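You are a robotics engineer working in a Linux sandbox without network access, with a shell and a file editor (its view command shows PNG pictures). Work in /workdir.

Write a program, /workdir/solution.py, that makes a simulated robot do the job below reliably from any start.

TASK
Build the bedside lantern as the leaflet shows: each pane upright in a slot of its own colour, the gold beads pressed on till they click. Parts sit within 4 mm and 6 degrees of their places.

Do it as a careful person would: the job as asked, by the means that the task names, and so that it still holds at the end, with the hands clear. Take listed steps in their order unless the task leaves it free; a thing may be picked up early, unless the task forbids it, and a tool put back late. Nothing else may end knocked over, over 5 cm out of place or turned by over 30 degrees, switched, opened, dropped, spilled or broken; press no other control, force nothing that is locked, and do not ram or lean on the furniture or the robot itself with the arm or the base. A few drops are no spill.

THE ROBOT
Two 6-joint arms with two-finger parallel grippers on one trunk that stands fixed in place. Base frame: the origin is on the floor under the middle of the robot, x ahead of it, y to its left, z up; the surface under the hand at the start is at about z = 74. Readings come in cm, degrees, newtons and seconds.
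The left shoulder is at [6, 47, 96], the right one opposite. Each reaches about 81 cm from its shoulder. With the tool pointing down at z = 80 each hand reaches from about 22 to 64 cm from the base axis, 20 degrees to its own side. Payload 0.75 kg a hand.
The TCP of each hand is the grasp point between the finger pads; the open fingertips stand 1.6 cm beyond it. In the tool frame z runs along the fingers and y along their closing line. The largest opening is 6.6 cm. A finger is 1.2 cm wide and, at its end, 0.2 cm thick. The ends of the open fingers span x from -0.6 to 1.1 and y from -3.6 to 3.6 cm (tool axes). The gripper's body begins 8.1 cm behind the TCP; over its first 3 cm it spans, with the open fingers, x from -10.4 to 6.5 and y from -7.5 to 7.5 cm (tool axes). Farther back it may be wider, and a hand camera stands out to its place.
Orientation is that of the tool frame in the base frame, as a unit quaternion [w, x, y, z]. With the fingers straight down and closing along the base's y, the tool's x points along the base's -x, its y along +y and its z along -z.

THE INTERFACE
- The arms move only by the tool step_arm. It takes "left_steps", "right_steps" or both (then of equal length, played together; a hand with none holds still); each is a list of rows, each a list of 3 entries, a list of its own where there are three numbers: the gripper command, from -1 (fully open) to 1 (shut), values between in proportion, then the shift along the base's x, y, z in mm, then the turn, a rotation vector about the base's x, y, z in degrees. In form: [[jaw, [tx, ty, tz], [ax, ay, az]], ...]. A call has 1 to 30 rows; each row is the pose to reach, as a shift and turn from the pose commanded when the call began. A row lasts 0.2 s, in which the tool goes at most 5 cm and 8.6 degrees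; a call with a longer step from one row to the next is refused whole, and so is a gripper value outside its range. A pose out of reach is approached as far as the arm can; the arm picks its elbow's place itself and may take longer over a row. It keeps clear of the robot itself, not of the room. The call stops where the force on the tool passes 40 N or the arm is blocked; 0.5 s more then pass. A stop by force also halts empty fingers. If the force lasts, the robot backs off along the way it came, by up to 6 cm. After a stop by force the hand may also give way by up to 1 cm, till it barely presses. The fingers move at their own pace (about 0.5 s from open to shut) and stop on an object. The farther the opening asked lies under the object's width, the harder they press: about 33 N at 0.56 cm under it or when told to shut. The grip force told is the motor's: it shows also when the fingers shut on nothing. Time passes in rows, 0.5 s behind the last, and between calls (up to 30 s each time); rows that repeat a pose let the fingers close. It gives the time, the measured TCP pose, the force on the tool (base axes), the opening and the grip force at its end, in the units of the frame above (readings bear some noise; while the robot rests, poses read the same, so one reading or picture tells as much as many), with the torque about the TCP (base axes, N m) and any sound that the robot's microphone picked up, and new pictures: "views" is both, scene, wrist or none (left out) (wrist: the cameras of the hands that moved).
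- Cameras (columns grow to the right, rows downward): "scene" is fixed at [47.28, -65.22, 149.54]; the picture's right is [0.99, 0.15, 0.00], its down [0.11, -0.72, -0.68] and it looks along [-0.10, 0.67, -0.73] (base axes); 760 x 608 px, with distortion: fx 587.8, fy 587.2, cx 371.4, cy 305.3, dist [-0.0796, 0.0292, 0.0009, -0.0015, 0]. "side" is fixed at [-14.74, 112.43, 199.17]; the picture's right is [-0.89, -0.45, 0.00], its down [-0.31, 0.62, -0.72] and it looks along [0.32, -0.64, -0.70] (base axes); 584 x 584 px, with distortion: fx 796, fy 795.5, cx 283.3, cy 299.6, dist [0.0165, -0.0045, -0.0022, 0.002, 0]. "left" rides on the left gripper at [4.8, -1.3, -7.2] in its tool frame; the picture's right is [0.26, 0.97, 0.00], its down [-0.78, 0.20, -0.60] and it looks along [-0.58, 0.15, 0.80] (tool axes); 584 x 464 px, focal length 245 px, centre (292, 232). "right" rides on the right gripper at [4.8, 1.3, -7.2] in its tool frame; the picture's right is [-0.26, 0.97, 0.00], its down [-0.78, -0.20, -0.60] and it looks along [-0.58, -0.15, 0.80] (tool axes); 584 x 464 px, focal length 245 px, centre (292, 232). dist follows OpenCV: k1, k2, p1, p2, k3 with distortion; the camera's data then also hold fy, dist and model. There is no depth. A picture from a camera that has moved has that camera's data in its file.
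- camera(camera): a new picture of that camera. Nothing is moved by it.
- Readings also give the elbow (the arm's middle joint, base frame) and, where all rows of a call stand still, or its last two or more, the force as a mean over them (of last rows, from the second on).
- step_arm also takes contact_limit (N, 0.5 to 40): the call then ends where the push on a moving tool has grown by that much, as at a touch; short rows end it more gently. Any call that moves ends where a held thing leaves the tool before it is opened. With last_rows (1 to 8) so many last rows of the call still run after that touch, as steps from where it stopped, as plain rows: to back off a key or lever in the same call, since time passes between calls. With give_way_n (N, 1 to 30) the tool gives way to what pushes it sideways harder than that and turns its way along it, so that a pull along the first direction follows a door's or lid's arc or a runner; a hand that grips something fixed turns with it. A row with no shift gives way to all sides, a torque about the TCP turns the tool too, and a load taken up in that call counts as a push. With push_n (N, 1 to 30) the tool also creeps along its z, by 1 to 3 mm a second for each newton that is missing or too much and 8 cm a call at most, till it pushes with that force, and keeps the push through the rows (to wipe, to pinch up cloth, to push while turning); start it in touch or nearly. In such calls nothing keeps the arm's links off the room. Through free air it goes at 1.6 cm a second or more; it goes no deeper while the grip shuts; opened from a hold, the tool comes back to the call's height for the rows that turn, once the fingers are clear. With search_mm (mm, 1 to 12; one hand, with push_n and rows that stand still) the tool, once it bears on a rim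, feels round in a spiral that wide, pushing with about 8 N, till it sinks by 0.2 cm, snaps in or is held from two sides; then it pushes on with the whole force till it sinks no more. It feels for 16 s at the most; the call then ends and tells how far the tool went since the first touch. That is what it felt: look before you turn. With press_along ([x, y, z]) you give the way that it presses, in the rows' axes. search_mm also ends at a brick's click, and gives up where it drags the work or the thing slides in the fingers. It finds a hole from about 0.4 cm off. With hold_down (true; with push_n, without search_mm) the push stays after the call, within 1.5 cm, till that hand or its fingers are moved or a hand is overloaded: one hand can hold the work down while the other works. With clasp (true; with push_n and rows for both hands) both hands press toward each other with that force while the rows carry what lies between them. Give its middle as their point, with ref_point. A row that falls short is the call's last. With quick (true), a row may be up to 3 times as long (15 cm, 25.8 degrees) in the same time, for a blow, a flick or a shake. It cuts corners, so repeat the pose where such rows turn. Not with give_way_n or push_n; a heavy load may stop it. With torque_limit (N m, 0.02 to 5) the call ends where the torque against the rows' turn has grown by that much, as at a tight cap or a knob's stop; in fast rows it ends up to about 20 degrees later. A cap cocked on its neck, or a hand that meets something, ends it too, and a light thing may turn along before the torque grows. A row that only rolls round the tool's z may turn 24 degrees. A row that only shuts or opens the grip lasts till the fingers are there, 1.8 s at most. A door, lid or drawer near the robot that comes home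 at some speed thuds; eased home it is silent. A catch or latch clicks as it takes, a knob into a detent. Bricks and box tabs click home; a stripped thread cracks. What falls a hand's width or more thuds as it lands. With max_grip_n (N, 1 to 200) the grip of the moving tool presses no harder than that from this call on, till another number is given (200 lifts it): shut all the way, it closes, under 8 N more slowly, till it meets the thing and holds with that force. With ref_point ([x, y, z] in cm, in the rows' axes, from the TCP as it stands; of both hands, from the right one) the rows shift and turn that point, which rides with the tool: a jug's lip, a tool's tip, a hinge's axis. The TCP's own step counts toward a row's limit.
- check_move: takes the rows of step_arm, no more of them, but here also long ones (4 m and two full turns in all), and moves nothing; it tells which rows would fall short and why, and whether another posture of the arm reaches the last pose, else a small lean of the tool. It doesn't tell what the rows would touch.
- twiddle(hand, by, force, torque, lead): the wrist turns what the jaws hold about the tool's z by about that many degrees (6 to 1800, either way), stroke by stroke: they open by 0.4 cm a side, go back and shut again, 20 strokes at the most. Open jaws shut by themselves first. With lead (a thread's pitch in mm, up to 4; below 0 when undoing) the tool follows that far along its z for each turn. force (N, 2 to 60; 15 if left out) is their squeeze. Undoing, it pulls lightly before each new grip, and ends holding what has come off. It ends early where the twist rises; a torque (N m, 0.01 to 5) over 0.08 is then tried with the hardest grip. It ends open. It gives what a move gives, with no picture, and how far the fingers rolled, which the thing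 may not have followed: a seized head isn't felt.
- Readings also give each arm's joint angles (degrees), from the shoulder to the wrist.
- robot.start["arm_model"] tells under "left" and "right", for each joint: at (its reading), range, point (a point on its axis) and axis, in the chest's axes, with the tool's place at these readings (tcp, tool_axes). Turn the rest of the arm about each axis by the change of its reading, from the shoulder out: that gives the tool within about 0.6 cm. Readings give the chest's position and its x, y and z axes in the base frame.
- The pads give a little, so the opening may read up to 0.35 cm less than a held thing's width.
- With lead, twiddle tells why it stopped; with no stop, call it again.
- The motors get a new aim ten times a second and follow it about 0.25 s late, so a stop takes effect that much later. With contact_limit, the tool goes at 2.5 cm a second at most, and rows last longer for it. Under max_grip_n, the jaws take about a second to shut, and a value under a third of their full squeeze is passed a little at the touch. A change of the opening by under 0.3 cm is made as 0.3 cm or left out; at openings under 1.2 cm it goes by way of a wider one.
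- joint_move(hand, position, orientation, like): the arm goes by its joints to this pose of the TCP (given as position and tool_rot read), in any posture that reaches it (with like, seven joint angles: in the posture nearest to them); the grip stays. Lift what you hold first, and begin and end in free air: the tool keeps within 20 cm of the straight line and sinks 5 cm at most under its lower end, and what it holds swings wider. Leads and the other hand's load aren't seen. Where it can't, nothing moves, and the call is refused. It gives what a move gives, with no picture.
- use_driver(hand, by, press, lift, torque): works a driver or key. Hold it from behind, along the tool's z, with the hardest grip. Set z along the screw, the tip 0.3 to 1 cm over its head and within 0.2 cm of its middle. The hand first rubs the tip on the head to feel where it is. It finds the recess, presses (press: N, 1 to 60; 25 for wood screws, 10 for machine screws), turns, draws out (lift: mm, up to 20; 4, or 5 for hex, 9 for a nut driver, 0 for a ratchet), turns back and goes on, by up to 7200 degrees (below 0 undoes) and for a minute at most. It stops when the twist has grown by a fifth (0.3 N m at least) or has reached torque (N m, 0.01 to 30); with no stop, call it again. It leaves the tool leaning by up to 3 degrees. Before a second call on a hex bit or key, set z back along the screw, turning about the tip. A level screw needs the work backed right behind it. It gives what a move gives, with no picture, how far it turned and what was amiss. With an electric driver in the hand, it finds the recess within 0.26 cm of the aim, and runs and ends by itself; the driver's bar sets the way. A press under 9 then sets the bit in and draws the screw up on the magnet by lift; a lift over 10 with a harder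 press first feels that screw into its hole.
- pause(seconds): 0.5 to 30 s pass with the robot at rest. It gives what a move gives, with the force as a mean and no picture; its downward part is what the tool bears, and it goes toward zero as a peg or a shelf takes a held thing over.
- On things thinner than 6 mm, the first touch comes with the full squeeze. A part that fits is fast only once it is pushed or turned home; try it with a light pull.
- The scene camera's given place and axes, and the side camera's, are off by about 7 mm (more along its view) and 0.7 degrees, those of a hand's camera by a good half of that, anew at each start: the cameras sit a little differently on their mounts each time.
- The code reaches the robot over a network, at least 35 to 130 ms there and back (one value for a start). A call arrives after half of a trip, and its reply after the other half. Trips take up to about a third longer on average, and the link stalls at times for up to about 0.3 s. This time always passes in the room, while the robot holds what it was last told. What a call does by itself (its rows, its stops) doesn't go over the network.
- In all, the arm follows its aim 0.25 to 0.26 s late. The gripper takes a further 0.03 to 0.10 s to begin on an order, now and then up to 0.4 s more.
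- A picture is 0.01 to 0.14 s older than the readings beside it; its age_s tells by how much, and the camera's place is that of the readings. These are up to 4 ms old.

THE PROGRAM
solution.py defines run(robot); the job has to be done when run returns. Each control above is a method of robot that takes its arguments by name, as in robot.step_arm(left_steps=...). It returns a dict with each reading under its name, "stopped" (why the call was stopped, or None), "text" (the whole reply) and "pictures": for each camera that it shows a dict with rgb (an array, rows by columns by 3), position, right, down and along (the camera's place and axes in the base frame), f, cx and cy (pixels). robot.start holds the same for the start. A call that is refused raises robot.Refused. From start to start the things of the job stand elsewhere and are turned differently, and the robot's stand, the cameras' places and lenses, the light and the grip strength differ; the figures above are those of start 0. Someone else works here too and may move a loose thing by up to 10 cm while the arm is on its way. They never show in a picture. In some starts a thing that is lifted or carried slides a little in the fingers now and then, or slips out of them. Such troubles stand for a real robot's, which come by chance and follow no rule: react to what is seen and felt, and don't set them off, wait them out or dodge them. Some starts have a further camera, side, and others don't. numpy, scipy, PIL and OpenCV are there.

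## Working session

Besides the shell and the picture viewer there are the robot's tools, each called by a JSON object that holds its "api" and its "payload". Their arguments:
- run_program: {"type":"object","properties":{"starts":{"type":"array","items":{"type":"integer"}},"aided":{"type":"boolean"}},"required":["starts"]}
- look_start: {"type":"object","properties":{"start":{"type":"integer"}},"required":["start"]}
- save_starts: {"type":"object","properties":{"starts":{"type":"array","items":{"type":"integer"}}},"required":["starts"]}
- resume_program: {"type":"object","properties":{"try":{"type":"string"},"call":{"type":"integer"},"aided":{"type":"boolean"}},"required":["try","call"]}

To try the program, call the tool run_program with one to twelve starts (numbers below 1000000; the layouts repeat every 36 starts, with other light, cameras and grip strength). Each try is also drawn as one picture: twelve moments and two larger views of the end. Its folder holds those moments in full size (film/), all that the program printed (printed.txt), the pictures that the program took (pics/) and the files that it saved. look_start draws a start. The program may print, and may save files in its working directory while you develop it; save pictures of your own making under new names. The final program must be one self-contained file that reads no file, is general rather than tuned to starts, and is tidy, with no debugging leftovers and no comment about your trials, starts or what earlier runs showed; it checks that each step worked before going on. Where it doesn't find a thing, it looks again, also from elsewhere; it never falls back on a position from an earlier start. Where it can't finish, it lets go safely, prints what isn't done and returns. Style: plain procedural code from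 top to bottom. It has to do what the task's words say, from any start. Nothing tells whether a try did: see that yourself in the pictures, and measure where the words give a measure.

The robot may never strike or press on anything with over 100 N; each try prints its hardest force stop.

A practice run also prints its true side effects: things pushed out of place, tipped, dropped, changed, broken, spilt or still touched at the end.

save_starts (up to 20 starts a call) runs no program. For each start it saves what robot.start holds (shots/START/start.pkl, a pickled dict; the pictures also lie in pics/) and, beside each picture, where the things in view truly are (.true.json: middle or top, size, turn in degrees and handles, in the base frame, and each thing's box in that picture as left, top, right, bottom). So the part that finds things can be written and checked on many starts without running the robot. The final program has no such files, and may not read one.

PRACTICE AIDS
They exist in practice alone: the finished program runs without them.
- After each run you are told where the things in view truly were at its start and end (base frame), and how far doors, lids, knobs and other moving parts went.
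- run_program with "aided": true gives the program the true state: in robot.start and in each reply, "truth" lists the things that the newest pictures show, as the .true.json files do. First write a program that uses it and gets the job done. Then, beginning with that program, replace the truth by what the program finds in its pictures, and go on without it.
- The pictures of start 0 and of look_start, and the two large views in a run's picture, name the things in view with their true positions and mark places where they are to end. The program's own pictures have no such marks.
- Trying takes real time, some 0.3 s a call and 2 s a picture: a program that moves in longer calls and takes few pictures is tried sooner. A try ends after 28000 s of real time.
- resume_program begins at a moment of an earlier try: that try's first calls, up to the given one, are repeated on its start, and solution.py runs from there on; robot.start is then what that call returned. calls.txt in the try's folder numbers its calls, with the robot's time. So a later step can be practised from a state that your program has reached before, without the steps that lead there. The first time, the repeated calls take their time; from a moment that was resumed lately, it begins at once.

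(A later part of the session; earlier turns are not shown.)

```bash
cd /workdir && cat src/k_job.py src/j_skills.py
```

```text
# ---------------------------------------------------------------- the job

STEPS = [[("candle", RING)], [(colour + " pane", slot) for colour, slot in zip(SIDE_COLOURS, SLOTS)],
         [("post", socket) for socket in SOCKETS], [("roof", TOP)], [("bead", pin) for pin in PINS]]


def is_done(world, kind, place):
    frame = world["frames"].get(occupant(world, place), {})
    return frame.get("kind") == kind and frame["fast"]


def open_tasks(world):
    """What is left of the first incomplete step."""
    return next(filter(None, ([task for task in step if not is_done(world, *task)] for step in STEPS)), [])


def loose_parts(world, kind):
    finished = [occupant(world, place) for step in STEPS for part, place in step if is_done(world, part, place)]
    return [name for name in things(world, kind) if name not in finished]


def start_costs(world, maps, name):
    """The costs of the grips on a part where it is, with what has been learnt from failed tries."""
    frame = world["frames"][name]
    return grip_costs(world, maps, frame["kind"], placed(world, name)) + frame["shunned"]


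def ordered(world, tasks):
    """The tasks in an order in which no part blocks the way to a later one, found by taking the finished step apart."""
    parts = {kind: loose_parts(world, kind) for kind, _ in tasks}
    starts = {kind: np.min([start_costs(world, height_maps(world, [name]), name) for name in names], axis=0)
              for kind, names in parts.items() if names}
    earlier, later = [task for task in tasks if task[0] in starts], []

    def cost(k):
        kind, place = earlier[k]
        built = [(KINDS[part]["shape"], seat_pose(world, other)) for part, other in earlier if other is not place]
        maps = height_maps(world, sum(parts.values(), []), built)
        spares = [other for _, other in later if kind != "bead"]
        return next_leg(world, maps, kind, starts[kind], seat_costs(world, maps, kind, place), spares)[0]

    while earlier:
        later.insert(0, earlier.pop(min(range(len(earlier)), key=cost)))
    return later


def best_leg(world, kind, place):
    """The first leg of the cheapest way for any loose part of the kind: (cost, hand, grip, spare place, part)."""
    legs = [(np.inf, None, None, None, None)]
    for detours in (False, True):
        for name in loose_parts(world, kind) if legs[0][0] > 4 else []:
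            if occupant(world, place) not in (None, name):
                continue
            maps = height_maps(world, [name])
            start, finish = start_costs(world, maps, name), seat_costs(world, maps, kind, place)
            legs.append((*next_leg(world, maps, kind, start, finish, spare_places(world, maps, kind) * detours), name))
        legs.sort(key=lambda leg: leg[0])
    return legs[0]


def rescue_leg(world):
    """A leg that takes away a bead which the finished lantern would shield from the hands, if there is one."""
    lantern = [(LANTERN, placed(world, "plinth"))]
    taller = [name for name in things(world) if name != "board" and not name.startswith("bead")]
    for name in loose_parts(world, "bead") if occupant(world, TOP) is None else []:
        later = grip_costs(world, height_maps(world, taller + [name], lantern), "bead", placed(world, name))
        if later.min() > 2.5:
            maps, bare = height_maps(world, [name], lantern), height_maps(world, taller)
            start = start_costs(world, height_maps(world, [name]), name)
            finish = np.min([seat_costs(world, bare, "bead", pin) for pin in PINS], axis=0)
            leg = next_leg(world, maps, "bead", start, finish, spare_places(world, maps, "bead"), direct=False)
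            DEBUG("rescue", name, later.min(), start.min(), leg[0])
            if start.min() < later.min() - 1 and np.isfinite(leg[0]):
                return *leg, name
    return None


def is_flawed(world, name):
    """Whether a part in the lantern is a bead that has not clicked or a pane that leans too far to stay up."""
    frame = world["frames"][name]
    if frame["kind"] == "bead":
        return frame["parent"] == "plinth" and not frame["clicked"]
    return name in slotted_panes(world) and abs(lean_of(world, name)) > 1.7


def mend_a_part(world):
    """Mends a flawed part if there is one within reach; returns whether there was."""
    for name in [name for name in things(world) if is_flawed(world, name)]:
        frame = world["frames"][name]
        frame["mendings"] += 1
        if frame["kind"] != "bead":
            if frame["mendings"] <= 12 and occupant(world, TOP) is None and right_pane(world, name):
                return True
        elif frame["mendings"] <= 3:
            costs = start_costs(world, height_maps(world, [name]), name)
            cost, hand, grip, _ = next_leg(world, None, "bead", costs, costs, [])
            if cost < 12:
                DEBUG("plan", name, cost, hand, grip, frame["seat"])
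                press_again(world, hand, name, grip)
                return True
    return False


def worst_pin(world, plinth):
    """The cost of the pin that will be hardest to reach if the plinth stands like this."""
    maps = height_maps(world, things(world), [(KINDS["roof"]["shape"], plinth @ TOP["pose"])])
    return max(grip_costs(world, maps, "bead", plinth @ pin["pose"]).min() for pin in PINS)


def draw_plinth_nearer(world):
    """Slides the still bare plinth by up to 3.5 cm if otherwise a pin would be out of reach; returns whether it did."""
    plinth = placed(world, "plinth")
    if len(riders(world, "plinth")) > 1 or np.linalg.norm(world["judged"] - plinth[:3, 3]) < 2:
        return False
    options, maps = [(worst_pin(world, plinth), np.zeros(3))], height_maps(world, riders(world, "plinth"))
    rim = apply(plinth, skin(lathe([(9.75, 0.3), (9.75, 0.4)], 6), 0.5))
    for by in apply(turn("z", np.arange(120, 241, 20)), [(2, 0, 0), (3.5, 0, 0)]).reshape(-1, 3) if options[0][0] > 3 else []:
        swept = rim + np.linspace(0.3, 1.1, 5)[:, None, None] * by
        is_beyond = np.max(apply(inverse(plinth), swept) @ SIDES[:, :3, 0].T, axis=-1) > 9
        if intrusion(maps, FINGERTIP, swept[is_beyond]).max() < 0:
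            options.append((worst_pin(world, shift(by) @ plinth) + 1, by))
    by = min(options, key=lambda option: option[0])[1]
    world["judged"] = plinth[:3, 3] + by
    if not by.any():
        return False
    off_line = [angle_between(plinth[:3, :3] @ (grip["point"] * (1, 1, 0)), by) for grip in GRIPS["plinth"]]
    costs = start_costs(world, height_maps(world), "plinth") + np.square(off_line) / 35 ** 2
    cost, hand, grip, _ = next_leg(world, maps, "plinth", costs, costs, [])
    DEBUG("drag", [option[0] for option in options], by, cost)
    if np.isfinite(cost):
        drag_plinth(world, hand, grip, by)
    return True


def unload(world, hand):
    """Puts the held part where it is bound for or, if its grip does not allow that, in a spare place."""
    arm, maps = world[hand], height_maps(world)
    kind = world["frames"][arm["holds"]]["kind"]

    def cost(place):
        return load_stances(world, maps, hand, place)[0].min() + place["toll"]

    for place, final in [arm["goal"]] + [(place, False) for place in sorted(spare_places(world, maps, kind), key=cost)]:
        failures = sum(np.allclose(place["pose"], T) for T in arm["tried"])
        if failures < 3 and occupant(world, place) is None and np.isfinite(cost(place)):
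            arm["tried"].append(place["pose"])
            return put(world, hand, place, final)
    raise RuntimeError(f"there is nowhere to put the {kind}")


def shun(world, hand, name, grip):
    """Makes a grip dearer for the next plan, and like grips a little, in case it fails."""
    frame = world["frames"][name]
    same = np.array([other is grip for other in GRIPS[frame["kind"]]])
    frame["shunned"] = frame["shunned"] + np.outer(np.array(HANDS) == hand, 0.5 + same)


def advance(world):
    """Moves one part by one leg of its way; returns whether there was a way."""
    for name in things(world, "pane"):
        add_doubt(world, name, spread(0, (0, 1.0, 0)) * (world["frames"][name]["seat"] is not None))
    look(world, "scene")
    search(world)
    for hand in HANDS:
        if world[hand]["holds"]:
            unload(world, hand)
            return True
    inspect_beads(world)
    inspect_panes(world)
    search(world)
    if draw_plinth_nearer(world) or mend_a_part(world):
        return True
    leg, tasks = rescue_leg(world), open_tasks(world)
    if {id(place) for _, place in tasks} != {id(place) for kind, place in world["order"] if not is_done(world, kind, place)}:
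        world["order"] = ordered(world, tasks)
    for kind, place in world["order"] if leg is None else []:
        if not is_done(world, kind, place):
            leg = best_leg(world, kind, place)
            if np.isfinite(leg[0]):
                break
    if leg is None or not np.isfinite(leg[0]):
        return False
    cost, hand, grip, spare, name = leg
    world[hand]["goal"] = (spare, False) if spare else (place, True)
    DEBUG("plan", name, cost, hand, grip, world[hand]["goal"][0])
    shun(world, hand, name, grip)
    take(world, hand, name, grip)
    unload(world, hand)
    return True


def back_off(world):
    """After trouble: notes what has left the fingers and takes the hands straight up until they are clear."""
    for hand in HANDS:
        if world[hand]["holds"] and world[hand]["gap"] < max(world[hand]["grip"]["width"] - 0.6, 0.15):
            lose(world, world[hand]["holds"])
        if world[hand]["holds"] is None and world[hand]["jaw"] == 1:
            set_fingers(world, hand, world[hand]["grip"]["opening"])
        depth = intrusion(height_maps(world), TRAVEL, loaded_points(world, hand, world[hand]["joints"])).max()
        if depth > 0.3:
            glide(world, hand, shift(min(depth + 0.5, 6) * UP) @ placed(world, hand))


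def abandon(world, hand):
    """Gets rid of a load at the end: in a spare place if it can, else on whatever is under it."""
    name = world[hand]["holds"]
    world[hand]["tried"] = [world[hand]["goal"][0]["pose"]] * 3
    attempt(world, unload, hand)
    if world[hand]["holds"]:
        depth = intrusion(height_maps(world), BARE, loaded_points(world, hand, world[hand]["joints"])).max()
        attempt(world, glide, hand, shift(min(depth + 0.2, 0) * UP) @ placed(world, hand))
        set_fingers(world, hand, world[hand]["grip"]["opening"])
        lose(world, name)
        back_off(world)


def attempt(world, action, *arguments):
    """Runs an action and returns its result; after trouble, reports it and returns None."""
    try:
        return action(world, *arguments)
    except (RuntimeError, ValueError, world["robot"].Refused) as trouble:
        print(f"Trouble: {trouble}.")
        return None


def build(world):
    """Goes on leg by leg, and after trouble afresh from what is seen, until nothing more can be done."""
    troubles = 0
    for _ in range(130):
        DEBUG("step", *(open_tasks(world) or [("check", None)])[0])
        moved = attempt(world, advance)
        if moved is None:
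            troubles += 1
            attempt(world, back_off)
        if moved is False or troubles > 20:
            break
    for hand in HANDS:
        if world[hand]["holds"]:
            attempt(world, abandon, hand)
        attempt(world, park, hand)


def run(robot):
    world = new_world(robot)
    DEBUG("world", world)
    if attempt(world, find_board):
        attempt(world, survey)
        build(world)
    left_over = [kind for step in STEPS for kind, place in step
                 if not is_done(world, kind, place) or is_flawed(world, occupant(world, place))]
    print("Not done: " + ", ".join(left_over) + "." if left_over else "The lantern is built.")
    DEBUG("end")


# ---------------------------------------------------------------- taking and placing

HOVER = 0.5
RELEASE = {"pane": 0.4, "bead": 0.6}  # lowering ends this high: a pane lands more squarely by itself, a bead has to be pressed
STIFFNESS = np.array([300.0, 490, 360, 230, 230, 230])  # N cm for each degree between a joint and its command


def clear_the_line(world, hand, line):
    """Parks the other hand if it stands in the way of these tool poses; returns the points that this arm sweeps."""
    swept, other = loaded_points(world, hand, joints_for(world, hand, line), WIDEST), OTHER[hand]
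    if clearance(swept, loaded_points(world, other, world[other]["joints"])).min() < 3.7:
        park(world, other)
    return swept


def lose(world, name):
    """Notes that a thing is no longer in the hand or at its place."""
    set_frame(world, name, "board", relative(world, name, "board"), np.zeros(6), known=False, seat=None)
    for hand in HANDS:
        if world[hand]["holds"] == name:
            world[hand]["holds"] = None


def check_grip(world, hand):
    name, width = world[hand]["holds"], world[hand]["grip"]["width"]
    if not max(width - 0.6, 0.15) < world[hand]["gap"] < width + 0.5:
        lose(world, name)
        raise RuntimeError(f"the {world['frames'][name]['kind']} is not in the fingers")


def grasp(world, hand, name, grip):
    """Comes down on a part and grips it; returns how far the hand must rise before it can travel."""
    kind, start = world["frames"][name]["kind"], placed(world, name)
    cost, rise = stances(world, height_maps(world, [name]), hand, kind, start, grip["tools"], grip["opening"])
    tool, rise = grip["tools"][cost.argmin()], max(rise[cost.argmin()], 5.0)
    line = shift(np.linspace(0, rise, 4)[:, None] * UP) @ start @ tool
    clear_the_line(world, hand, line)
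    set_fingers(world, hand, grip["opening"])
    travel(world, hand, joints_for(world, hand, line[-1]))
    world["begun"] = True
    for height, leeway, tries in ((4.0, 0.3, 0), (1.6, 0.1, 1), (0.0, 0.1, 3)):
        glide(world, hand, shift(height * UP) @ placed(world, name) @ tool)
        allow_slip(world, name, leeway)
        fit = look(world, hand, [name]).get(name)
        if poor(fit) or name in missing(world):
            world["frames"][name]["known"] = False
            raise RuntimeError(f"the {kind} is not where it was")
        change = untwist(inverse(start) @ placed(world, name))
        if np.linalg.norm(change[:3]) > 0.8 or np.linalg.norm(change[3:]) > 15:
            raise RuntimeError(f"the {kind} lies otherwise than it seemed")
        goal = shift(height * UP) @ placed(world, name) @ tool
        if height == 0 and (placed(world, hand) - goal)[2, 3] > 0.55:
            raise RuntimeError(f"the fingers met something beside the {kind}")
        settle(world, hand, goal, apply(inverse(tool), grip["point"]), 0.12, tries)
    set_fingers(world, hand, 0)
    pads = placed(world, hand) @ shift(apply(inverse(tool), grip["point"]))
    ideal = placed(world, hand) @ inverse(tool)
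    askew = untwist(inverse(pads) @ placed(world, name) @ inverse(ideal) @ pads) * (1, 0, 1, 0, 1, 0)
    held = inverse(placed(world, hand)) @ pads @ twist(askew) @ inverse(pads) @ ideal
    set_frame(world, name, hand, held, spread(0.04, 0.5), seat=None, fast=False, clicked=False)
    world[hand].update(holds=name, grip=grip, tried=[])
    check_grip(world, hand)
    return rise


def bind(world, hand, place):
    """Notes that the held part belongs in the place where it is, turned as it is."""
    name = world[hand]["holds"]
    yaw = heading((inverse(seat_pose(world, place)) @ placed(world, name))[:3, 0])
    world[hand].update(place=place, turn=turn("z", yaw - wrap(yaw, kind_of(world, name)["period"])))


def pull_out(world, hand, height):
    """Rights a part that is held in its seat, where it would wedge if it leant, and raises it slowly."""
    glide(world, hand, tool_at(world, hand, 0.1), 0.3)
    glide(world, hand, tool_at(world, hand, height), 0.3)


def take(world, hand, name, grip):
    """Grips a part and lifts it clear, making sure that the plinth does not come up with it."""
    place = world["frames"][name]["seat"]
    rise = grasp(world, hand, name, grip)
    if place and place["depth"]:
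        bind(world, hand, place)
        pull_out(world, hand, place["depth"] + 0.3)
        if place["parent"] == "plinth" and amiss(look(world, hand).get("plinth"), 40):
            glide(world, hand, tool_at(world, hand, 0.1), 0.3)
            let_go(world, hand, rise, [hand], False, 0.3)
            raise RuntimeError("the part sticks in the plinth")
        rise -= place["depth"] + 0.3
    glide(world, hand, shift(rise * UP) @ placed(world, hand))
    see_load(world, hand, 0.25)


def see_load(world, hand, slip):
    """Checks that the part is still held and measures how it sits in the fingers."""
    check_grip(world, hand)
    allow_slip(world, world[hand]["holds"], slip)
    look(world, hand)


def foot(world, hand):
    """The foot of the held part, in the hand's frame."""
    return relative(world, world[hand]["holds"], hand)[:3, 3]


def tool_at(world, hand, height):
    """The tool's pose when the held part is this high over the place that it is bound for."""
    arm = world[hand]
    return shift(height * UP) @ seat_pose(world, arm["place"]) @ arm["turn"] @ relative(world, hand, arm["holds"])


def check_course(world, hand, planned):
    """Raises if the held part or its place has shifted so far that the way must be planned anew."""
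    change = untwist(inverse(planned) @ tool_at(world, hand, 0))
    if "plinth" in lost(world) or np.linalg.norm(change[:3]) > 1.2 or np.linalg.norm(change[3:]) > 8:
        raise RuntimeError("the part or its place has shifted")


def post_watcher(world, hand, swept):
    """Takes the other hand's camera to where it sees the held part go into its seat, across the fingers' plane."""
    name, place = world[hand]["holds"], world[hand]["place"]
    hover = tool_at(world, hand, place["depth"] + HOVER)
    heights = place["depth"] + HOVER + np.linspace(0, 2 * middle_of(world, name)[2], 5)
    points = seat_pose(world, place)[:3, 3] + np.outer(heights, UP)
    wish = (heading(hover[:3, 1]) + np.array([0, 180]), 30, 17, 0)
    return go_and_see(world, OTHER[hand], points[1], wish, points, other_bodies(world, name) + [(GRIPPER_SHAPE, hover)], swept)


def aim(world, hand, cameras, planned):
    """Brings the held part's foot over the mouth of its seat, looking and correcting by turns."""
    place = world[hand]["place"]
    height = place["depth"] + HOVER
    glide(world, hand, tool_at(world, hand, height))
    for _ in range(3):
        settle(world, hand, tool_at(world, hand, height), foot(world, hand), place["slack"])
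        check_grip(world, hand)
        allow_slip(world, world[hand]["holds"], 0.02)
        for camera in cameras:
            look(world, camera)
        check_course(world, hand, planned)
        if settle(world, hand, tool_at(world, hand, height), foot(world, hand), place["slack"], 0) < 1.3 * place["slack"]:
            break


def lower(world, hand, end):
    """Lowers the part in short steps until its foot is this high over its seat or it stalls; returns whether it is in."""
    point, stalls = foot(world, hand), 0

    def foot_height():
        return (apply(placed(world, hand), point) - apply(tool_at(world, hand, 0), point))[2]

    height = foot_height()
    while height > end + 0.1 and stalls < 2:
        glide(world, hand, tool_at(world, hand, max(height - 0.35, end)), 0.3)
        stalls, height = stalls + (height - foot_height() < 0.1), foot_height()
        DEBUG("lower", hand, height, stalls)
    return height < end + 0.4


def press(world, hand):
    """Presses straight down, harder and harder, until a click is heard."""
    glide(world, hand, tool_at(world, hand, 0.1), 0.3)
    start, point, force = solve_joints(world[hand]["command"]), foot(world, hand), 0
    slopes = motion(world, hand)[:, world["frames"][hand + " joints"]["slot"]]
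    lever = np.degrees(slopes[2] + np.radians(np.cross(slopes[3:].T, apply(placed(world, hand), point))[:, 2]))
    while not world["frames"][world[hand]["holds"]]["clicked"] and force < 30:
        force += 3
        play(world, hand, [start - force * lever / STIFFNESS] * 2)
        DEBUG("press", hand, force, apply(placed(world, hand), point) - apply(tool_at(world, hand, 0), point))
    play(world, hand, [start - 0.5 * force * lever / STIFFNESS, start])


def note_touch(world):
    """After a touch on the lantern, its panes have to be seen anew."""
    for name in slotted_panes(world):
        world["frames"][name].update(checked=False, inspections=0)


def let_go(world, hand, rise, cameras, fast, plinth_slip=0.05):
    """Opens the fingers, takes the hand up, and checks that the part has stayed."""
    arm = world[hand]
    name, place = arm["holds"], arm["place"]
    set_fingers(world, hand, arm["grip"]["opening"])
    arm["holds"] = None
    set_frame(world, name, place["parent"], place["pose"] @ arm["turn"], spread((0.05, 0.08, 0.07), (1.0, 2.5, 0.5)),
              seat=place, fast=fast, shunned=0)
    allow_slip(world, "plinth", plinth_slip)
    if place["parent"] == "plinth":
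        note_touch(world)
    glide(world, hand, shift(max(rise - place["depth"], 4) * UP) @ placed(world, hand))
    fits = [look(world, camera, [name]).get(name) for camera in cameras]
    DEBUG("put", name, place)
    if not any(map(good, fits)) and any(map(poor, fits)):
        world["frames"][name]["known"] = False
        raise RuntimeError(f"the {world['frames'][name]['kind']} did not stay in its place")


def put(world, hand, place, final):
    """Carries the held part to a place, lowers it in under the eyes of both hands' cameras and lets go."""
    name = world[hand]["holds"]
    kind, depth = world["frames"][name]["kind"], place["depth"]
    cost, rise, turns = load_stances(world, height_maps(world), hand, place)
    world[hand].update(place=place, turn=turns[cost.argmin()])
    rise, entry = rise[cost.argmin()], seat_entry(world, place)
    line = shift(np.linspace(0, 1, 4)[:, None] * (entry + rise * UP)) @ tool_at(world, hand, 0)
    swept = clear_the_line(world, hand, line)
    travel(world, hand, joints_for(world, hand, line[-1]))
    cameras = [hand, OTHER[hand]] if depth and post_watcher(world, hand, swept) else [hand]
    allow_slip(world, "plinth", 0.1)
    see_load(world, hand, 0.25)
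    look(world, cameras[-1])
    check_course(world, hand, line[0])
    glide(world, hand, shift(0.4 * entry) @ tool_at(world, hand, depth + HOVER + 0.8))
    for _ in range(4):
        aim(world, hand, cameras, line[0])
        if lower(world, hand, RELEASE.get(kind.split()[-1], -0.07) if depth else -0.07):
            if kind == "bead" and final:
                press(world, hand)
            return let_go(world, hand, rise, cameras, final)
        print(f"The {kind} met the rim; aiming again.")
        allow_slip(world, name, 0.15)
        allow_slip(world, "plinth", 0.05)
    glide(world, hand, shift(entry) @ tool_at(world, hand, rise))
    world["frames"][name]["evidence"] = 0
    raise RuntimeError(f"the {kind} does not go in")


def press_again(world, hand, name, grip):
    """Takes hold of a bead on its pin and presses it once more."""
    place = world["frames"][name]["seat"]
    rise = grasp(world, hand, name, grip)
    bind(world, hand, place)
    try:
        press(world, hand)
    finally:
        let_go(world, hand, rise, [hand], True)


def right_pane(world, name):
    """Stands a tipped pane up by narrowing the fingers round its top; returns whether they can reach it."""
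    frame, maps, (tools, wide, narrow) = world["frames"][name], height_maps(world, [name]), STRADDLES
    rated = np.array([[stances(world, maps, hand, frame["kind"], seat_pose(world, frame["seat"]), tools, gaps)
                       for gaps in (wide, narrow)] for hand in HANDS])
    costs = rated[:, :, 0].mean(1) + 0.4 * narrow
    arm, k = np.unravel_index(costs.argmin(), costs.shape)
    DEBUG("stroke", name, costs.min(), HANDS[arm], tools[k, :3, 2], wide[k], narrow[k])
    if costs.min() > 12:
        return False
    hand, rise = HANDS[arm], max(rated[arm, :, 1, k].max(), 5.0)

    def tool(height):
        return seat_pose(world, frame["seat"]) @ shift(0, 0, height) @ tools[k]

    clear_the_line(world, hand, tool(np.linspace(0, rise, 4)))
    set_fingers(world, hand, wide[k])
    travel(world, hand, joints_for(world, hand, tool(rise)))
    for height in (3.0, 0.0):
        glide(world, hand, tool(height))
        look(world, hand)
    settle(world, hand, tool(0), np.array([0.3, 0, 1.65]), 0.1)
    set_fingers(world, hand, narrow[k])
    take_readings(world, world["robot"].pause(seconds=1.5))
    set_fingers(world, hand, wide[k])
    glide(world, hand, tool(rise))
    set_frame(world, name, "plinth", frame["seat"]["pose"], spread(0.06, (0.5, 1.5, 0.5)))
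    note_touch(world)
    look(world, hand)
    return True


def drag_plinth(world, hand, grip, by):
    """Slides the plinth over the board, holding it by a socket."""
    rise = grasp(world, hand, "plinth", grip)
    try:
        glide(world, hand, shift(by) @ placed(world, hand), 0.4)
    finally:
        world[hand].update(place=seat("board", relative(world, "plinth", "board")), turn=np.eye(4))
        let_go(world, hand, rise, [hand], False, 0.4)
```

```bash
cd /workdir && sed -n 636,740p runs/042_start55/dbg/log.txt | cut -c1-190
```

```text
   leans t=1110  -0.8/?  0.5/?  0.3/?  0.2/?  0.1/? -0.0/?
  #737 look scene n11 mean 0.40 LOW bead 1 0.21/19
 plan bead 2 cost 3.17 left width 1.75 tilt -75 -> pin1
    ends bead 2 left  [-0.52  0.   29.    0.46] 4.0
  #744 look left  n8 mean 0.52 LOW post 4 0.33/30
    settle [-0.02 -0.03 -0.04]
    ends bead 2 left  [-0.6   0.   32.    0.45] 4.4
  #746 look left  n8 mean 0.50 LOW post 4 0.20/28
    settle [ 0.02  0.13 -0.17]
    settle [0.08 0.02 0.11]
    ends bead 2 left  [-0.69  0.   36.    0.48] 4.7
  #749 look left  n8 mean 0.50 LOW post 4 0.31/26
    settle [-0.02 -0.01  0.02]
    ends bead 2 left  [-0.73  0.   37.    0.15] 3.0
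  #752 look left  n7 mean 0.50 bead 2 0.53/60 d[ 0.12 -0.25  0.07] sd 0.09
    ends bead 2 left  [-0.74  0.42 35.    0.53] -0.5
  #756 look left  n11 mean 0.50 bead 2 0.48/82 d[-0.25  0.07  2.29] sd 0.06 LOW bead 1 0.32/37 LOW post 3 0.31/31 LOW post 4 0.36/16
    ends bead 2 right [ 0.54  0.01 20.    0.66] -0.1
  #757 look right n12 mean 0.53 bead 2 0.66/37 d[ 0.25  0.08 -2.34] sd 0.10 LOW post 4 0.34/71 LOW post 5 0.28/41
    settle [ 0.15  0.01 -0.01]
    settle [-0.13 -0.05  0.  ]
    settle [-0.08 -0.06  0.04]
    ends bead 2 left  [-0.71  0.13 35.    0.48] 0.4
  #762 look left  n11 mean 0.49 bead 2 0.56/60 d[-0.21 -0.09  0.08] sd 0.04 LOW bead 1 0.32/38
    ends bead 2 right [-0.45  0.02 17.    0.68] 0.7
  #763 look right n12 mean 0.52 bead 2 0.69/29 d[0.01 0.01 0.01] sd 0.04 LOW post 4 0.33/71 LOW post 5 0.29/40
    settle [ 0.11  0.02 -0.05]
   #764 lower 2.15 stalls 0 F [12.6 -2.8 -3.3]
   #765 lower 1.78 stalls 0 F [-8.9  1.9  1.2]
   #766 lower 1.59 stalls 0 F [-0.9  0.8  1.1]
   #767 lower 1.28 stalls 0 F [-5.6  1.5  1.8]
   #768 lower 0.97 stalls 0 F [-4.6  1.   1.9]
   #769 lower 0.69 stalls 0 F [-2.4  1.2  2.3]
   #771 press 3 at [-0.02 -0.01  0.13] F [-7.2  2.3  6.5]
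   #772 press 6 at [-0.01 -0.    0.13] F [ 5.5 -0.1  9.1]
   #773 press 9 at [ 0.01 -0.03  0.1 ] F [-0.1  1.  11.5]
   #774 press 12 at [ 0.04 -0.04  0.09] F [ 4.6  0.  13.6]
   #775 press 15 at [ 0.01 -0.06  0.08] F [ 6.4 -0.7 17.7]
   #776 press 18 at [ 0.03 -0.06  0.07] F [-5.9  1.4 21.3]
   #777 step_arm: heard: snap
   #777 press 21 at [ 0.06  0.03 -0.04] F [-3.4  1.4 20.7]
  #781 look left  n12 mean 0.53 LOW bead 1 0.32/37
  #782 look right n12 mean 0.55 LOW post 4 0.32/69 LOW post 5 0.29/40
 put bead 2 [-0.01 -0.02  0.03  0.47 -0.07 -0.01] plinth [ 0.01 -0.07  0.02 -0.05  0.15 -0.12]
#782 t=1183 cpu=54 STEP bead pin2
   leans t=1183  -0.8/?  0.7/? -0.1/? -4.1/?  0.2/? -0.0/?
  #783 look scene n12 mean 0.45 LOW bead 1 0.21/18
 plan bead 5 cost 7.12 right width 2.37 tilt -117 -> spare[ -7. -36.   1.]
  #787 look right n7 mean 0.66
    settle [-0.05 -0.02 -0.05]
  #789 look right n7 mean 0.57
    settle [-0.03 -0.11 -0.11]
  #791 look right n7 mean 0.52 LOW pane 5 0.27/14
    settle [-0.07 -0.12 -0.11]
    settle [0.02 0.11 0.15]
  #795 look right n7 mean 0.67 bead 5 0.73/61 d[-0.02  0.04 -0.18] sd 0.02
  #798 look right n8 mean 0.62 bead 5 0.75/59 d[0.22 0.05 0.03] sd 0.25
  #799 look right n8 mean 0.59 bead 5 0.77/59 d[-0.01 -0.01  0.01] sd 0.21
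    settle [ 0.04 -0.01  0.02]
  #802 look right n5 mean 0.63 bead 5 0.76/59 d[ 0.03  0.1  -0.  ] sd 0.20
    settle [ 0.01 -0.11  0.02]
   #803 lower 0.23 stalls 0 F [0.6 0.6 1.8]
   #804 lower 0.03 stalls 0 F [0.8 0.1 2.6]
   #805 lower -0.03 stalls 1 F [-5.2 -2.6  1.7]
  #808 look right n8 mean 0.61 LOW pane 5 0.27/23
 put bead 5 [ 0.03 -0.15 -0.06  0.46 -0.69  0.  ] plinth [-0.02  0.11  0.03 -0.07  0.17 -0.19]
#808 t=1221 cpu=56 STEP bead pin2
   leans t=1221  -2.8/?  0.7/? -0.1/? -4.1/? -4.6/? -0.6/?
  #809 look scene n13 mean 0.47 LOW bead 3 0.38/20 LOW bead 1 0.21/18
 plan bead 5 cost 0.35 right width 1.75 tilt 52 -> pin2
  #813 look right n2 mean 0.58
    settle [-0.05 -0.19 -0.16]
  #815 look right n2 mean 0.64
    settle [-0.07  0.01 -0.09]
  #817 look right n2 mean 0.70
    settle [-0.05 -0.05 -0.23]
    settle [-0.05 -0.    0.03]
  #821 look right n2 mean 0.50 bead 5 0.55/50 d[-0.04 -0.02 -0.19] sd 0.12
  #826 look right n10 mean 0.56 bead 5 0.59/39 d[ 0.09  0.17 -0.01] sd 0.12 LOW bead 1 0.35/35
  #827 look left  n13 mean 0.61 bead 5 0.72/22 d[-0.23 -0.2   0.04] sd 0.05
    settle [ 0.05 -0.05  0.01]
  #830 look right n12 mean 0.49 bead 5 0.63/45 d[ 0.    0.01 -0.01] sd 0.05 LOW post 3 0.24/15
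    ends bead 5 left  [-0.5   0.   10.    0.55] 3.3
  #831 look left  n12 mean 0.59 bead 5 0.58/24 d[-0.02 -0.01  0.  ] sd 0.04
    settle [ 0.06 -0.05  0.01]
   #832 lower 1.86 stalls 0 F [0.5 2.6 1.8]
   #833 lower 1.47 stalls 0 F [0.7 1.6 2.3]
   #834 lower 1.26 stalls 0 F [1.5 0.6 2.6]
   #835 lower 1.06 stalls 0 F [0.3 0.9 2. ]
   #836 lower 0.54 stalls 0 F [-4.5 -7.3  1.3]
   #838 press 3 at [ 0.04 -0.02  0.14] F [1.1 1.9 5.3]
   #839 press 6 at [ 0.05 -0.01  0.13] F [1.4 3.  9.4]
   #840 press 9 at [ 0.07 -0.01  0.09] F [-2.2 -4.5 14. ]
   #841 press 12 at [ 0.08 -0.02  0.09] F [-1.8 -2.5 16.2]
   #842 step_arm: heard: snap
   #842 press 15 at [ 0.02 -0.03  0.01] F [ 0.4  0.5 17.4]
  #846 look right n11 mean 0.62 LOW bead 1 0.36/36
  #847 look left  n13 mean 0.59
 put bead 5 [ 0.04 -0.03  0.03 -0.14  0.15  0.01] plinth [ 0.03 -0.04  0.03  0.01  0.14 -0.02]
#847 t=1276 cpu=58 STEP check None
   leans t=1276  -3.3/?  0.7/?  0.6/? -4.7/? -4.6/? -0.6/?
  #848 look scene n16 mean 0.54 LOW bead 1 0.25/19
Not done: blue pane, orange pane, blue pane, orange pane.
END t=1288 cpu=58 calls=852
```

```bash
cd /workdir && sed -n 507,542p runs/042_start57/dbg/log.txt | cut -c1-190; grep "leans\|stroke" runs/042_start57/dbg/log.txt | tail -42 | cut -c1-110; for s in 50 53 54 56 58 59 60 61 63 78; do echo == $s; grep -c stroke runs/042_start$s/dbg/log.txt;  grep "leans" runs/042_start$s/dbg/log.txt | tail -1; done
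```

```text
   leans t= 881  -0.2/? -0.1/? -0.2/?  0.2/? -0.1/? -0.2/?
  #599 look scene n16 mean 0.62
 plan post 1 cost 0.21 right width 0.67 tilt 30 -> socket2
  #603 look right n18 mean 0.54 LOW post 5 0.26/38
    settle [ 0.01 -0.01  0.09]
  #605 look right n17 mean 0.49 LOW pane 2 0.16/23
    settle [-0.04 -0.04  0.03]
  #607 look right n14 mean 0.60
    settle [-0.12 -0.1   0.06]
    settle [0.09 0.07 0.36]
    settle [-0.16  0.02 -0.26]
    settle [0.01 0.02 0.12]
  #615 look right n19 mean 0.58 post 1 0.65/181 d[-0.03 -0.04  0.04] sd 0.05
  #620 look right n13 mean 0.59 post 1 0.55/178 d[ 0.28  0.37 -0.04] sd 0.07 LOW post 5 0.34/64
  #621 look left  n18 mean 0.62 post 1 0.52/139 d[-0.31 -0.42  0.07] sd 0.17
    settle [0.   0.05 0.14]
  #624 look right n13 mean 0.56 post 1 0.42/121 d[ 0.04  0.07 -0.06] sd 0.05 LOW pane 0 0.04/21 LOW plinth 0.37/57
  #625 look left  n18 mean 0.60 post 1 0.71/122 d[-0.    0.   -0.02] sd 0.03
    settle [-0.03 -0.02  0.22]
   #626 lower 1.42 stalls 0 F [3.5 2.2 0.1]
   #627 lower 1.01 stalls 0 F [-0.7  1.   2.2]
   #628 lower 0.76 stalls 0 F [-1.3 -2.4  2. ]
   #629 lower 0.44 stalls 0 F [2.3 1.5 2. ]
   #630 lower 0.13 stalls 0 F [0.7 0.6 2.2]
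   #631 lower 0.02 stalls 0 F [1.  0.  5.3]
  #634 TIPPED pane 1 right camera [63. 60. 58.] [0.83 0.02 0.03]
  #634 TIPPED pane 4 right camera [119. 117. 117.] [0.05 0.05 0.84]
  #634 TIPPED pane 5 right camera [101.  83.  77.] [0.73 0.05 0.02]
  #634 look right n14 mean 0.54 LOW pane 3 0.09/34 LOW post 1 0.37/67
  #635 TIPPED pane 3 left camera [38. 38. 75.] [0.02 0.07 0.53]
  #635 look left  n18 mean 0.62 LOW roof 0.35/25 LOW plinth 0.37/79
 put post 1 [-0.04 -0.   -0.01 -0.05 -0.26  0.02] plinth [-0.04  0.02  0.01  0.03  0.09  0.15]
#635 t=933 cpu=44 STEP post socket3
   leans t= 933  -5.1/? -5.0/?  0.0/?  5.0/?  0.2/?  4.9/?
  #636 look scene n18 mean 0.64 LOW post 1 0.28/13
 stroke pane 1 inf left [ 0.42  0.57 -0.71] 6.4830322224705785 3.306337520296119
   leans t= 692  -0.4/? -0.1/?  4.9/?  0.1/? -0.3/? -0.1/?
 stroke pane 2 0.36497480415763756 right [ 0.   -0.64 -0.77] 3.3 0.73
   leans t= 709  -0.4/? -0.1/?  0.7/?  0.1/? -0.3/? -0.2/?
   leans t= 762  -0.5/? -0.1/?  0.4/?  0.3/? -0.4/? -0.5/?
   leans t= 824   0.0/? -0.0/?  0.0/?  0.1/? -0.2/? -0.1/?
   leans t= 881  -0.2/? -0.1/? -0.2/?  0.2/? -0.1/? -0.2/?
   leans t= 933  -5.1/? -5.0/?  0.0/?  5.0/?  0.2/?  4.9/?
 stroke pane 1 inf left [ 0.42  0.57 -0.71] 6.4830322224705785 3.306337520296119
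 stroke pane 3 0.48596691640350476 right [ 0.   -0.64 -0.77] 3.3 0.73
   leans t= 951  -5.3/? -5.0/?  0.0/?  0.2/?  0.5/?  4.4/?
 stroke pane 1 inf left [ 0.42  0.57 -0.71] 6.4830322224705785 3.306337520296119
 stroke pane 4 0.3194259787490567 right [ 0.    0.64 -0.77] 3.3 0.73
   leans t= 968  -5.4/? -5.1/? -0.3/?  0.2/? -0.2/? -0.0/?
 stroke pane 1 inf left [ 0.42  0.57 -0.71] 6.4830322224705785 3.306337520296119
 stroke pane 4 0.3194428211869323 right [ 0.    0.64 -0.77] 3.3 0.73
   leans t= 990  -5.4/? -5.1/?  0.1/?  0.3/? -0.3/? -0.0/?
 stroke pane 1 inf left [ 0.42  0.57 -0.71] 6.4830322224705785 3.306337520296119
 stroke pane 4 0.3196397552955163 right [ 0.    0.64 -0.77] 3.3 0.73
   leans t=1012  -5.4/? -5.1/?  0.2/?  0.4/? -0.3/?  0.0/?
 stroke pane 1 inf left [ 0.42  0.57 -0.71] 6.4830322224705785 3.306337520296119
 stroke pane 5 9.28222504169959 left [ 0.   -0.77 -0.64] 3.3 0.73
   leans t=1041  -5.5/? -0.0/?  0.5/?  0.4/? -0.3/? -0.1/?
 stroke pane 1 inf left [ 0.42  0.57 -0.71] 6.4830322224705785 3.306337520296119
 stroke pane 5 1.9904559075416357 left [ 0.   -0.77 -0.64] 3.3 0.73
   leans t=1063  -5.5/? -0.0/?  0.7/?  0.6/? -0.3/?  0.2/?
 stroke pane 1 inf left [ 0.42  0.57 -0.71] 6.4830322224705785 3.306337520296119
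   leans t=1117  -5.5/?  1.1/?  0.3/?  0.2/? -0.3/? -0.0/?
 stroke pane 1 inf left [ 0.42  0.57 -0.71] 6.4830322224705785 3.306337520296119
   leans t=1163  -5.5/? -0.5/?  0.3/?  0.2/? -0.3/?  0.0/?
 stroke pane 1 inf left [ 0.42  0.57 -0.71] 6.4830322224705785 3.306337520296119
   leans t=1211  -5.5/?  0.0/?  0.5/?  0.4/? -0.2/? -0.3/?
   leans t=1256  -5.5/?  0.0/?  0.4/?  0.4/? -0.2/? -0.3/?
   leans t=1308  -5.5/? -0.1/?  0.4/?  0.4/? -0.2/? -0.3/?
   leans t=1345  -5.5/? -0.5/?  0.3/?  0.6/? -0.2/? -0.3/?
   leans t=1396  -5.5/? -0.2/?  0.2/?  0.6/?  0.1/? -0.0/?
   leans t=1449  -5.5/?  0.1/? -0.6/?  0.6/?  0.1/? -0.0/?
   leans t=1481  -5.5/?  0.1/? -0.6/?  0.7/?  0.1/? -0.0/?
   leans t=1533  -5.5/?  0.1/? -0.1/?  1.6/?  0.2/?  0.0/?
   leans t=1584  -5.5/?  0.3/? -0.7/?  0.2/? -0.2/?  0.0/?
   leans t=1632  -5.5/?  0.5/?  0.1/?  0.1/? -0.1/?  0.0/?
   leans t=1674  -5.5/?  0.4/?  0.1/?  0.1/?  0.3/? -0.3/?
   leans t=1734  -5.5/? -0.0/?  0.4/?  0.5/?  0.2/? -0.2/?
== 50
0
   leans t=1239   0.1/?  0.4/? -0.1/?  0.1/?  0.8/?  0.1/?
== 53
2
   leans t=1262  -0.5/?  0.7/? -0.1/?  0.0/?  0.2/? -0.0/?
== 54
6
   leans t=1375  -0.6/? -0.2/?  0.2/?  0.4/? -0.0/?  0.6/?
== 56
0
   leans t=1172  -0.8/? -0.1/?  0.5/?  0.2/? -0.2/?  0.5/?
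== 58
0
   leans t=1250   0.3/? -0.2/?  0.1/?  0.3/?  0.5/? -0.1/?
== 59
0
   leans t=1311  -0.4/? -0.4/?  0.8/?  0.6/?  0.1/? -0.0/?
== 60
9
   leans t=1450  -0.5/?  0.6/?  1.4/?  0.9/?  0.2/?  0.2/?
== 61
8
   leans t=1539  -0.4/?  0.4/?  0.6/? -0.2/?  0.9/? -0.3/?
== 63
0
   leans t=1319   0.7/?  0.1/?  0.0/? -0.1/?  0.4/?  0.2/?
== 78
19
   leans t=1706   0.4/?  0.1/?  0.6/? -0.9/?  0.6/?  0.2/?
```

```bash
cd /workdir && cat src/d_kit.py && ls runs/042_start55 runs/042_start55/film | head -40
```

```text
# ---------------------------------------------------------------- the kit; each part's origin is the middle of its foot

WOOD, STAND, CLOTH, WAX = (150, 110, 70), (105, 72, 42), (184, 161, 135), (208, 181, 143)
RED, BRASS, GOLD, DARK, GREY = (108, 49, 35), (175, 115, 35), (150, 100, 22), (36, 13, 3), (45, 42, 40)
FRAME = {"blue": (70, 97, 148), "orange": (220, 117, 45), "green": (88, 130, 65)}
WINDOW = {"blue": (190, 200, 205), "orange": (255, 195, 120), "green": (205, 215, 140)}
TABLE_HEIGHT, BOARD_THICKNESS = 74.0, 0.6
BOARD_X, BOARD_Y = (-19.97, 12.86), (-41.8, 41.8)
DECK, SOCKET_RIM, RING_RIM = 2.02, 3.75, 2.73
PANE_HEIGHT, SHOULDER_HEIGHT, POST_HEIGHT, EAVES, BEAD_LENGTH = 11.53, 11.77, 14.1, 0.52, 2.37
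CORNERS = turn("z", 30 + 60 * np.arange(6)) @ shift(7.793, 0)
SIDES = turn("z", 60 * np.arange(6)) @ shift(6.751, 0)
SIDE_COLOURS = ["blue", "orange", "green"] * 2
POST_STANDS = shift(-13.0, -15 - 4.4 * np.arange(6))
PANE_STANDS = shift(np.repeat([-9.5, 5.5], 3), np.tile([18.0, 27.0, 36.0], 2))
STAND_COLOURS = ["orange", "blue", "green", "blue", "green", "orange"]


def disc(T, radius, height, colour):
    """A thin disc on a surface: the opening of a hole, or a face that catches the light."""
    return solid(apply(T, lathe([(radius, height - 0.01), (radius, height + 0.01)])), colour)


def board_shape():
    """The board with its stands and pegs, the table under it and the room that the leaflet takes behind it."""
    solids = [solid(box(BOARD_X, BOARD_Y, (-BOARD_THICKNESS, 0)), WOOD),
              solid(box((-24, 45), (-58, 58), (-4, -BOARD_THICKNESS)), CLOTH, edges=False)]
    solids += [solid(box((x, x + 6), (-24, 24), (-BOARD_THICKNESS, z)), CLOTH, edges=False) for x, z in ((17, 11), (23, 22), (29, 32))]
    solids += [solid(apply(T, lathe([(1.18, 0), (1.18, 1.68)], 16)), STAND) for T in POST_STANDS]
    solids += [solid(apply(T, box((-0.68, 0.68), (-2.3, 2.3), (0, 1.2))), STAND) for T in PANE_STANDS]
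    solids += [solid(lathe([(0.28, 0), (0.28, 0.6)], 8) + (-14.5, y, 0), STAND, edges=False) for y in range(-10, 11, 4)]
    return shape(solids)


def plinth_shape():
    solids = [solid(lathe([(9.64, 0.5), (9.75, 0.72), (9.75, 1.8), (9.64, DECK)], 6), RED),
              solid(lathe([(2.324, DECK), (2.324, RING_RIM)], 32), BRASS), disc(np.eye(4), 1.978, RING_RIM, RED)]
    for corner, side, colour in zip(CORNERS, SIDES, SIDE_COLOURS):
        solids += [solid(apply(corner, lathe([(0.937, DECK), (0.937, SOCKET_RIM)])), BRASS),
                   disc(corner, 0.614, SOCKET_RIM, DARK)]
        solids += [solid(apply(side, box((0.285 * s, 0.692 * s), (-2.29, 2.29), (DECK, 3.19))), FRAME[colour])
                   for s in (-1, 1)]
    return shape(solids)


def candle_shape():
    return shape([solid(lathe([(1.896, 0), (1.896, 4.95)]), WAX), disc(np.eye(4), 1.9, 4.96, (255, 238, 200)),
                  solid(lathe([(0.2, 4.96), (0.4, 5.8), (0.08, 6.8)], 12), (225, 145, 50))])


def pane_shape(colour):
    return shape([solid(box((-0.259, 0.259), (-2.816, 2.816), (0, PANE_HEIGHT)), FRAME[colour]),
                  solid(box((-0.265, 0.265), (-2.453, 2.453), (3.2, 11.167)), WINDOW[colour]),
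                  solid(box((-0.265, 0.265), (-2.453, 2.453), (2.6, 3.2)), WINDOW[colour], edges=False)])


def post_shape():
    return shape([solid(lathe([(0.41, 0), (0.565, 0.12), (0.565, 1.77)]), RED),
                  solid(lathe([(0.825, 1.77), (0.825, SHOULDER_HEIGHT)]), RED),
                  solid(lathe([(0.335, SHOULDER_HEIGHT), (0.335, 13.59), (0.147, POST_HEIGHT)], 16), RED)])


def roof_shape():
    solids = [solid(lathe(profile, 6), RED) for profile in
              ([(9.574, 0), (9.574, EAVES)], [(6.22, EAVES), (3.13, 1.52)], [(3.13, 1.52), (1.17, 3.21)])]
    solids.append(solid(lathe([(1.087, 3.21), (1.087, 5.14), (0.59, 5.65)]), BRASS))
    return shape(solids + [disc(corner, 0.457, EAVES, DARK) for corner in CORNERS])


def bead_shape():
    return shape([solid(lathe([(0.78, 0), (0.875, 0.2), (0.875, 1.63), (0.8, 1.94), (0.55, BEAD_LENGTH)]), GOLD),
                  disc(np.eye(4), 0.375, 0, DARK)])


def lying(height, middle):
    """A part on its side with its middle over the origin."""
    return shift(-middle, 0, height) @ turn("y", 90)


# period: the turn about its own axis after which a part looks the same; rests: the ways it can lie on a flat top
KINDS = {
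    "board": {"shape": board_shape(), "colour": WOOD, "period": 360, "rests": [np.eye(4)]},
    "plinth": {"shape": plinth_shape(), "colour": RED, "period": 180, "rests": [np.eye(4)]},
    "candle": {"shape": candle_shape(), "colour": WAX, "period": 15, "rests": [np.eye(4), lying(1.9, 2.5)]},
    "post": {"shape": post_shape(), "colour": RED, "period": 15, "rests": [lying(0.825, 6.8)]},
    "roof": {"shape": roof_shape(), "colour": RED, "period": 60, "rests": [np.eye(4)]},
    "bead": {"shape": bead_shape(), "colour": GOLD, "period": 15, "rests": [lying(0.875, 1.15), np.eye(4)]},
    **{colour + " pane": {"shape": pane_shape(colour), "colour": FRAME[colour], "period": 180, "rests": [lying(0.26, 5.8)]}
       for colour in FRAME}}
runs/042_start55:
calls.txt
dbg
film
film.png
pics
printed.txt
solution.py

runs/042_start55/film:
00_0s.png
01_64s.png
02_142s.png
03_220s.png
04_377s.png
05_522s.png
06_668s.png
07_819s.png
08_996s.png
09_1110s.png
10_1184s.png
11_1288s.png
```

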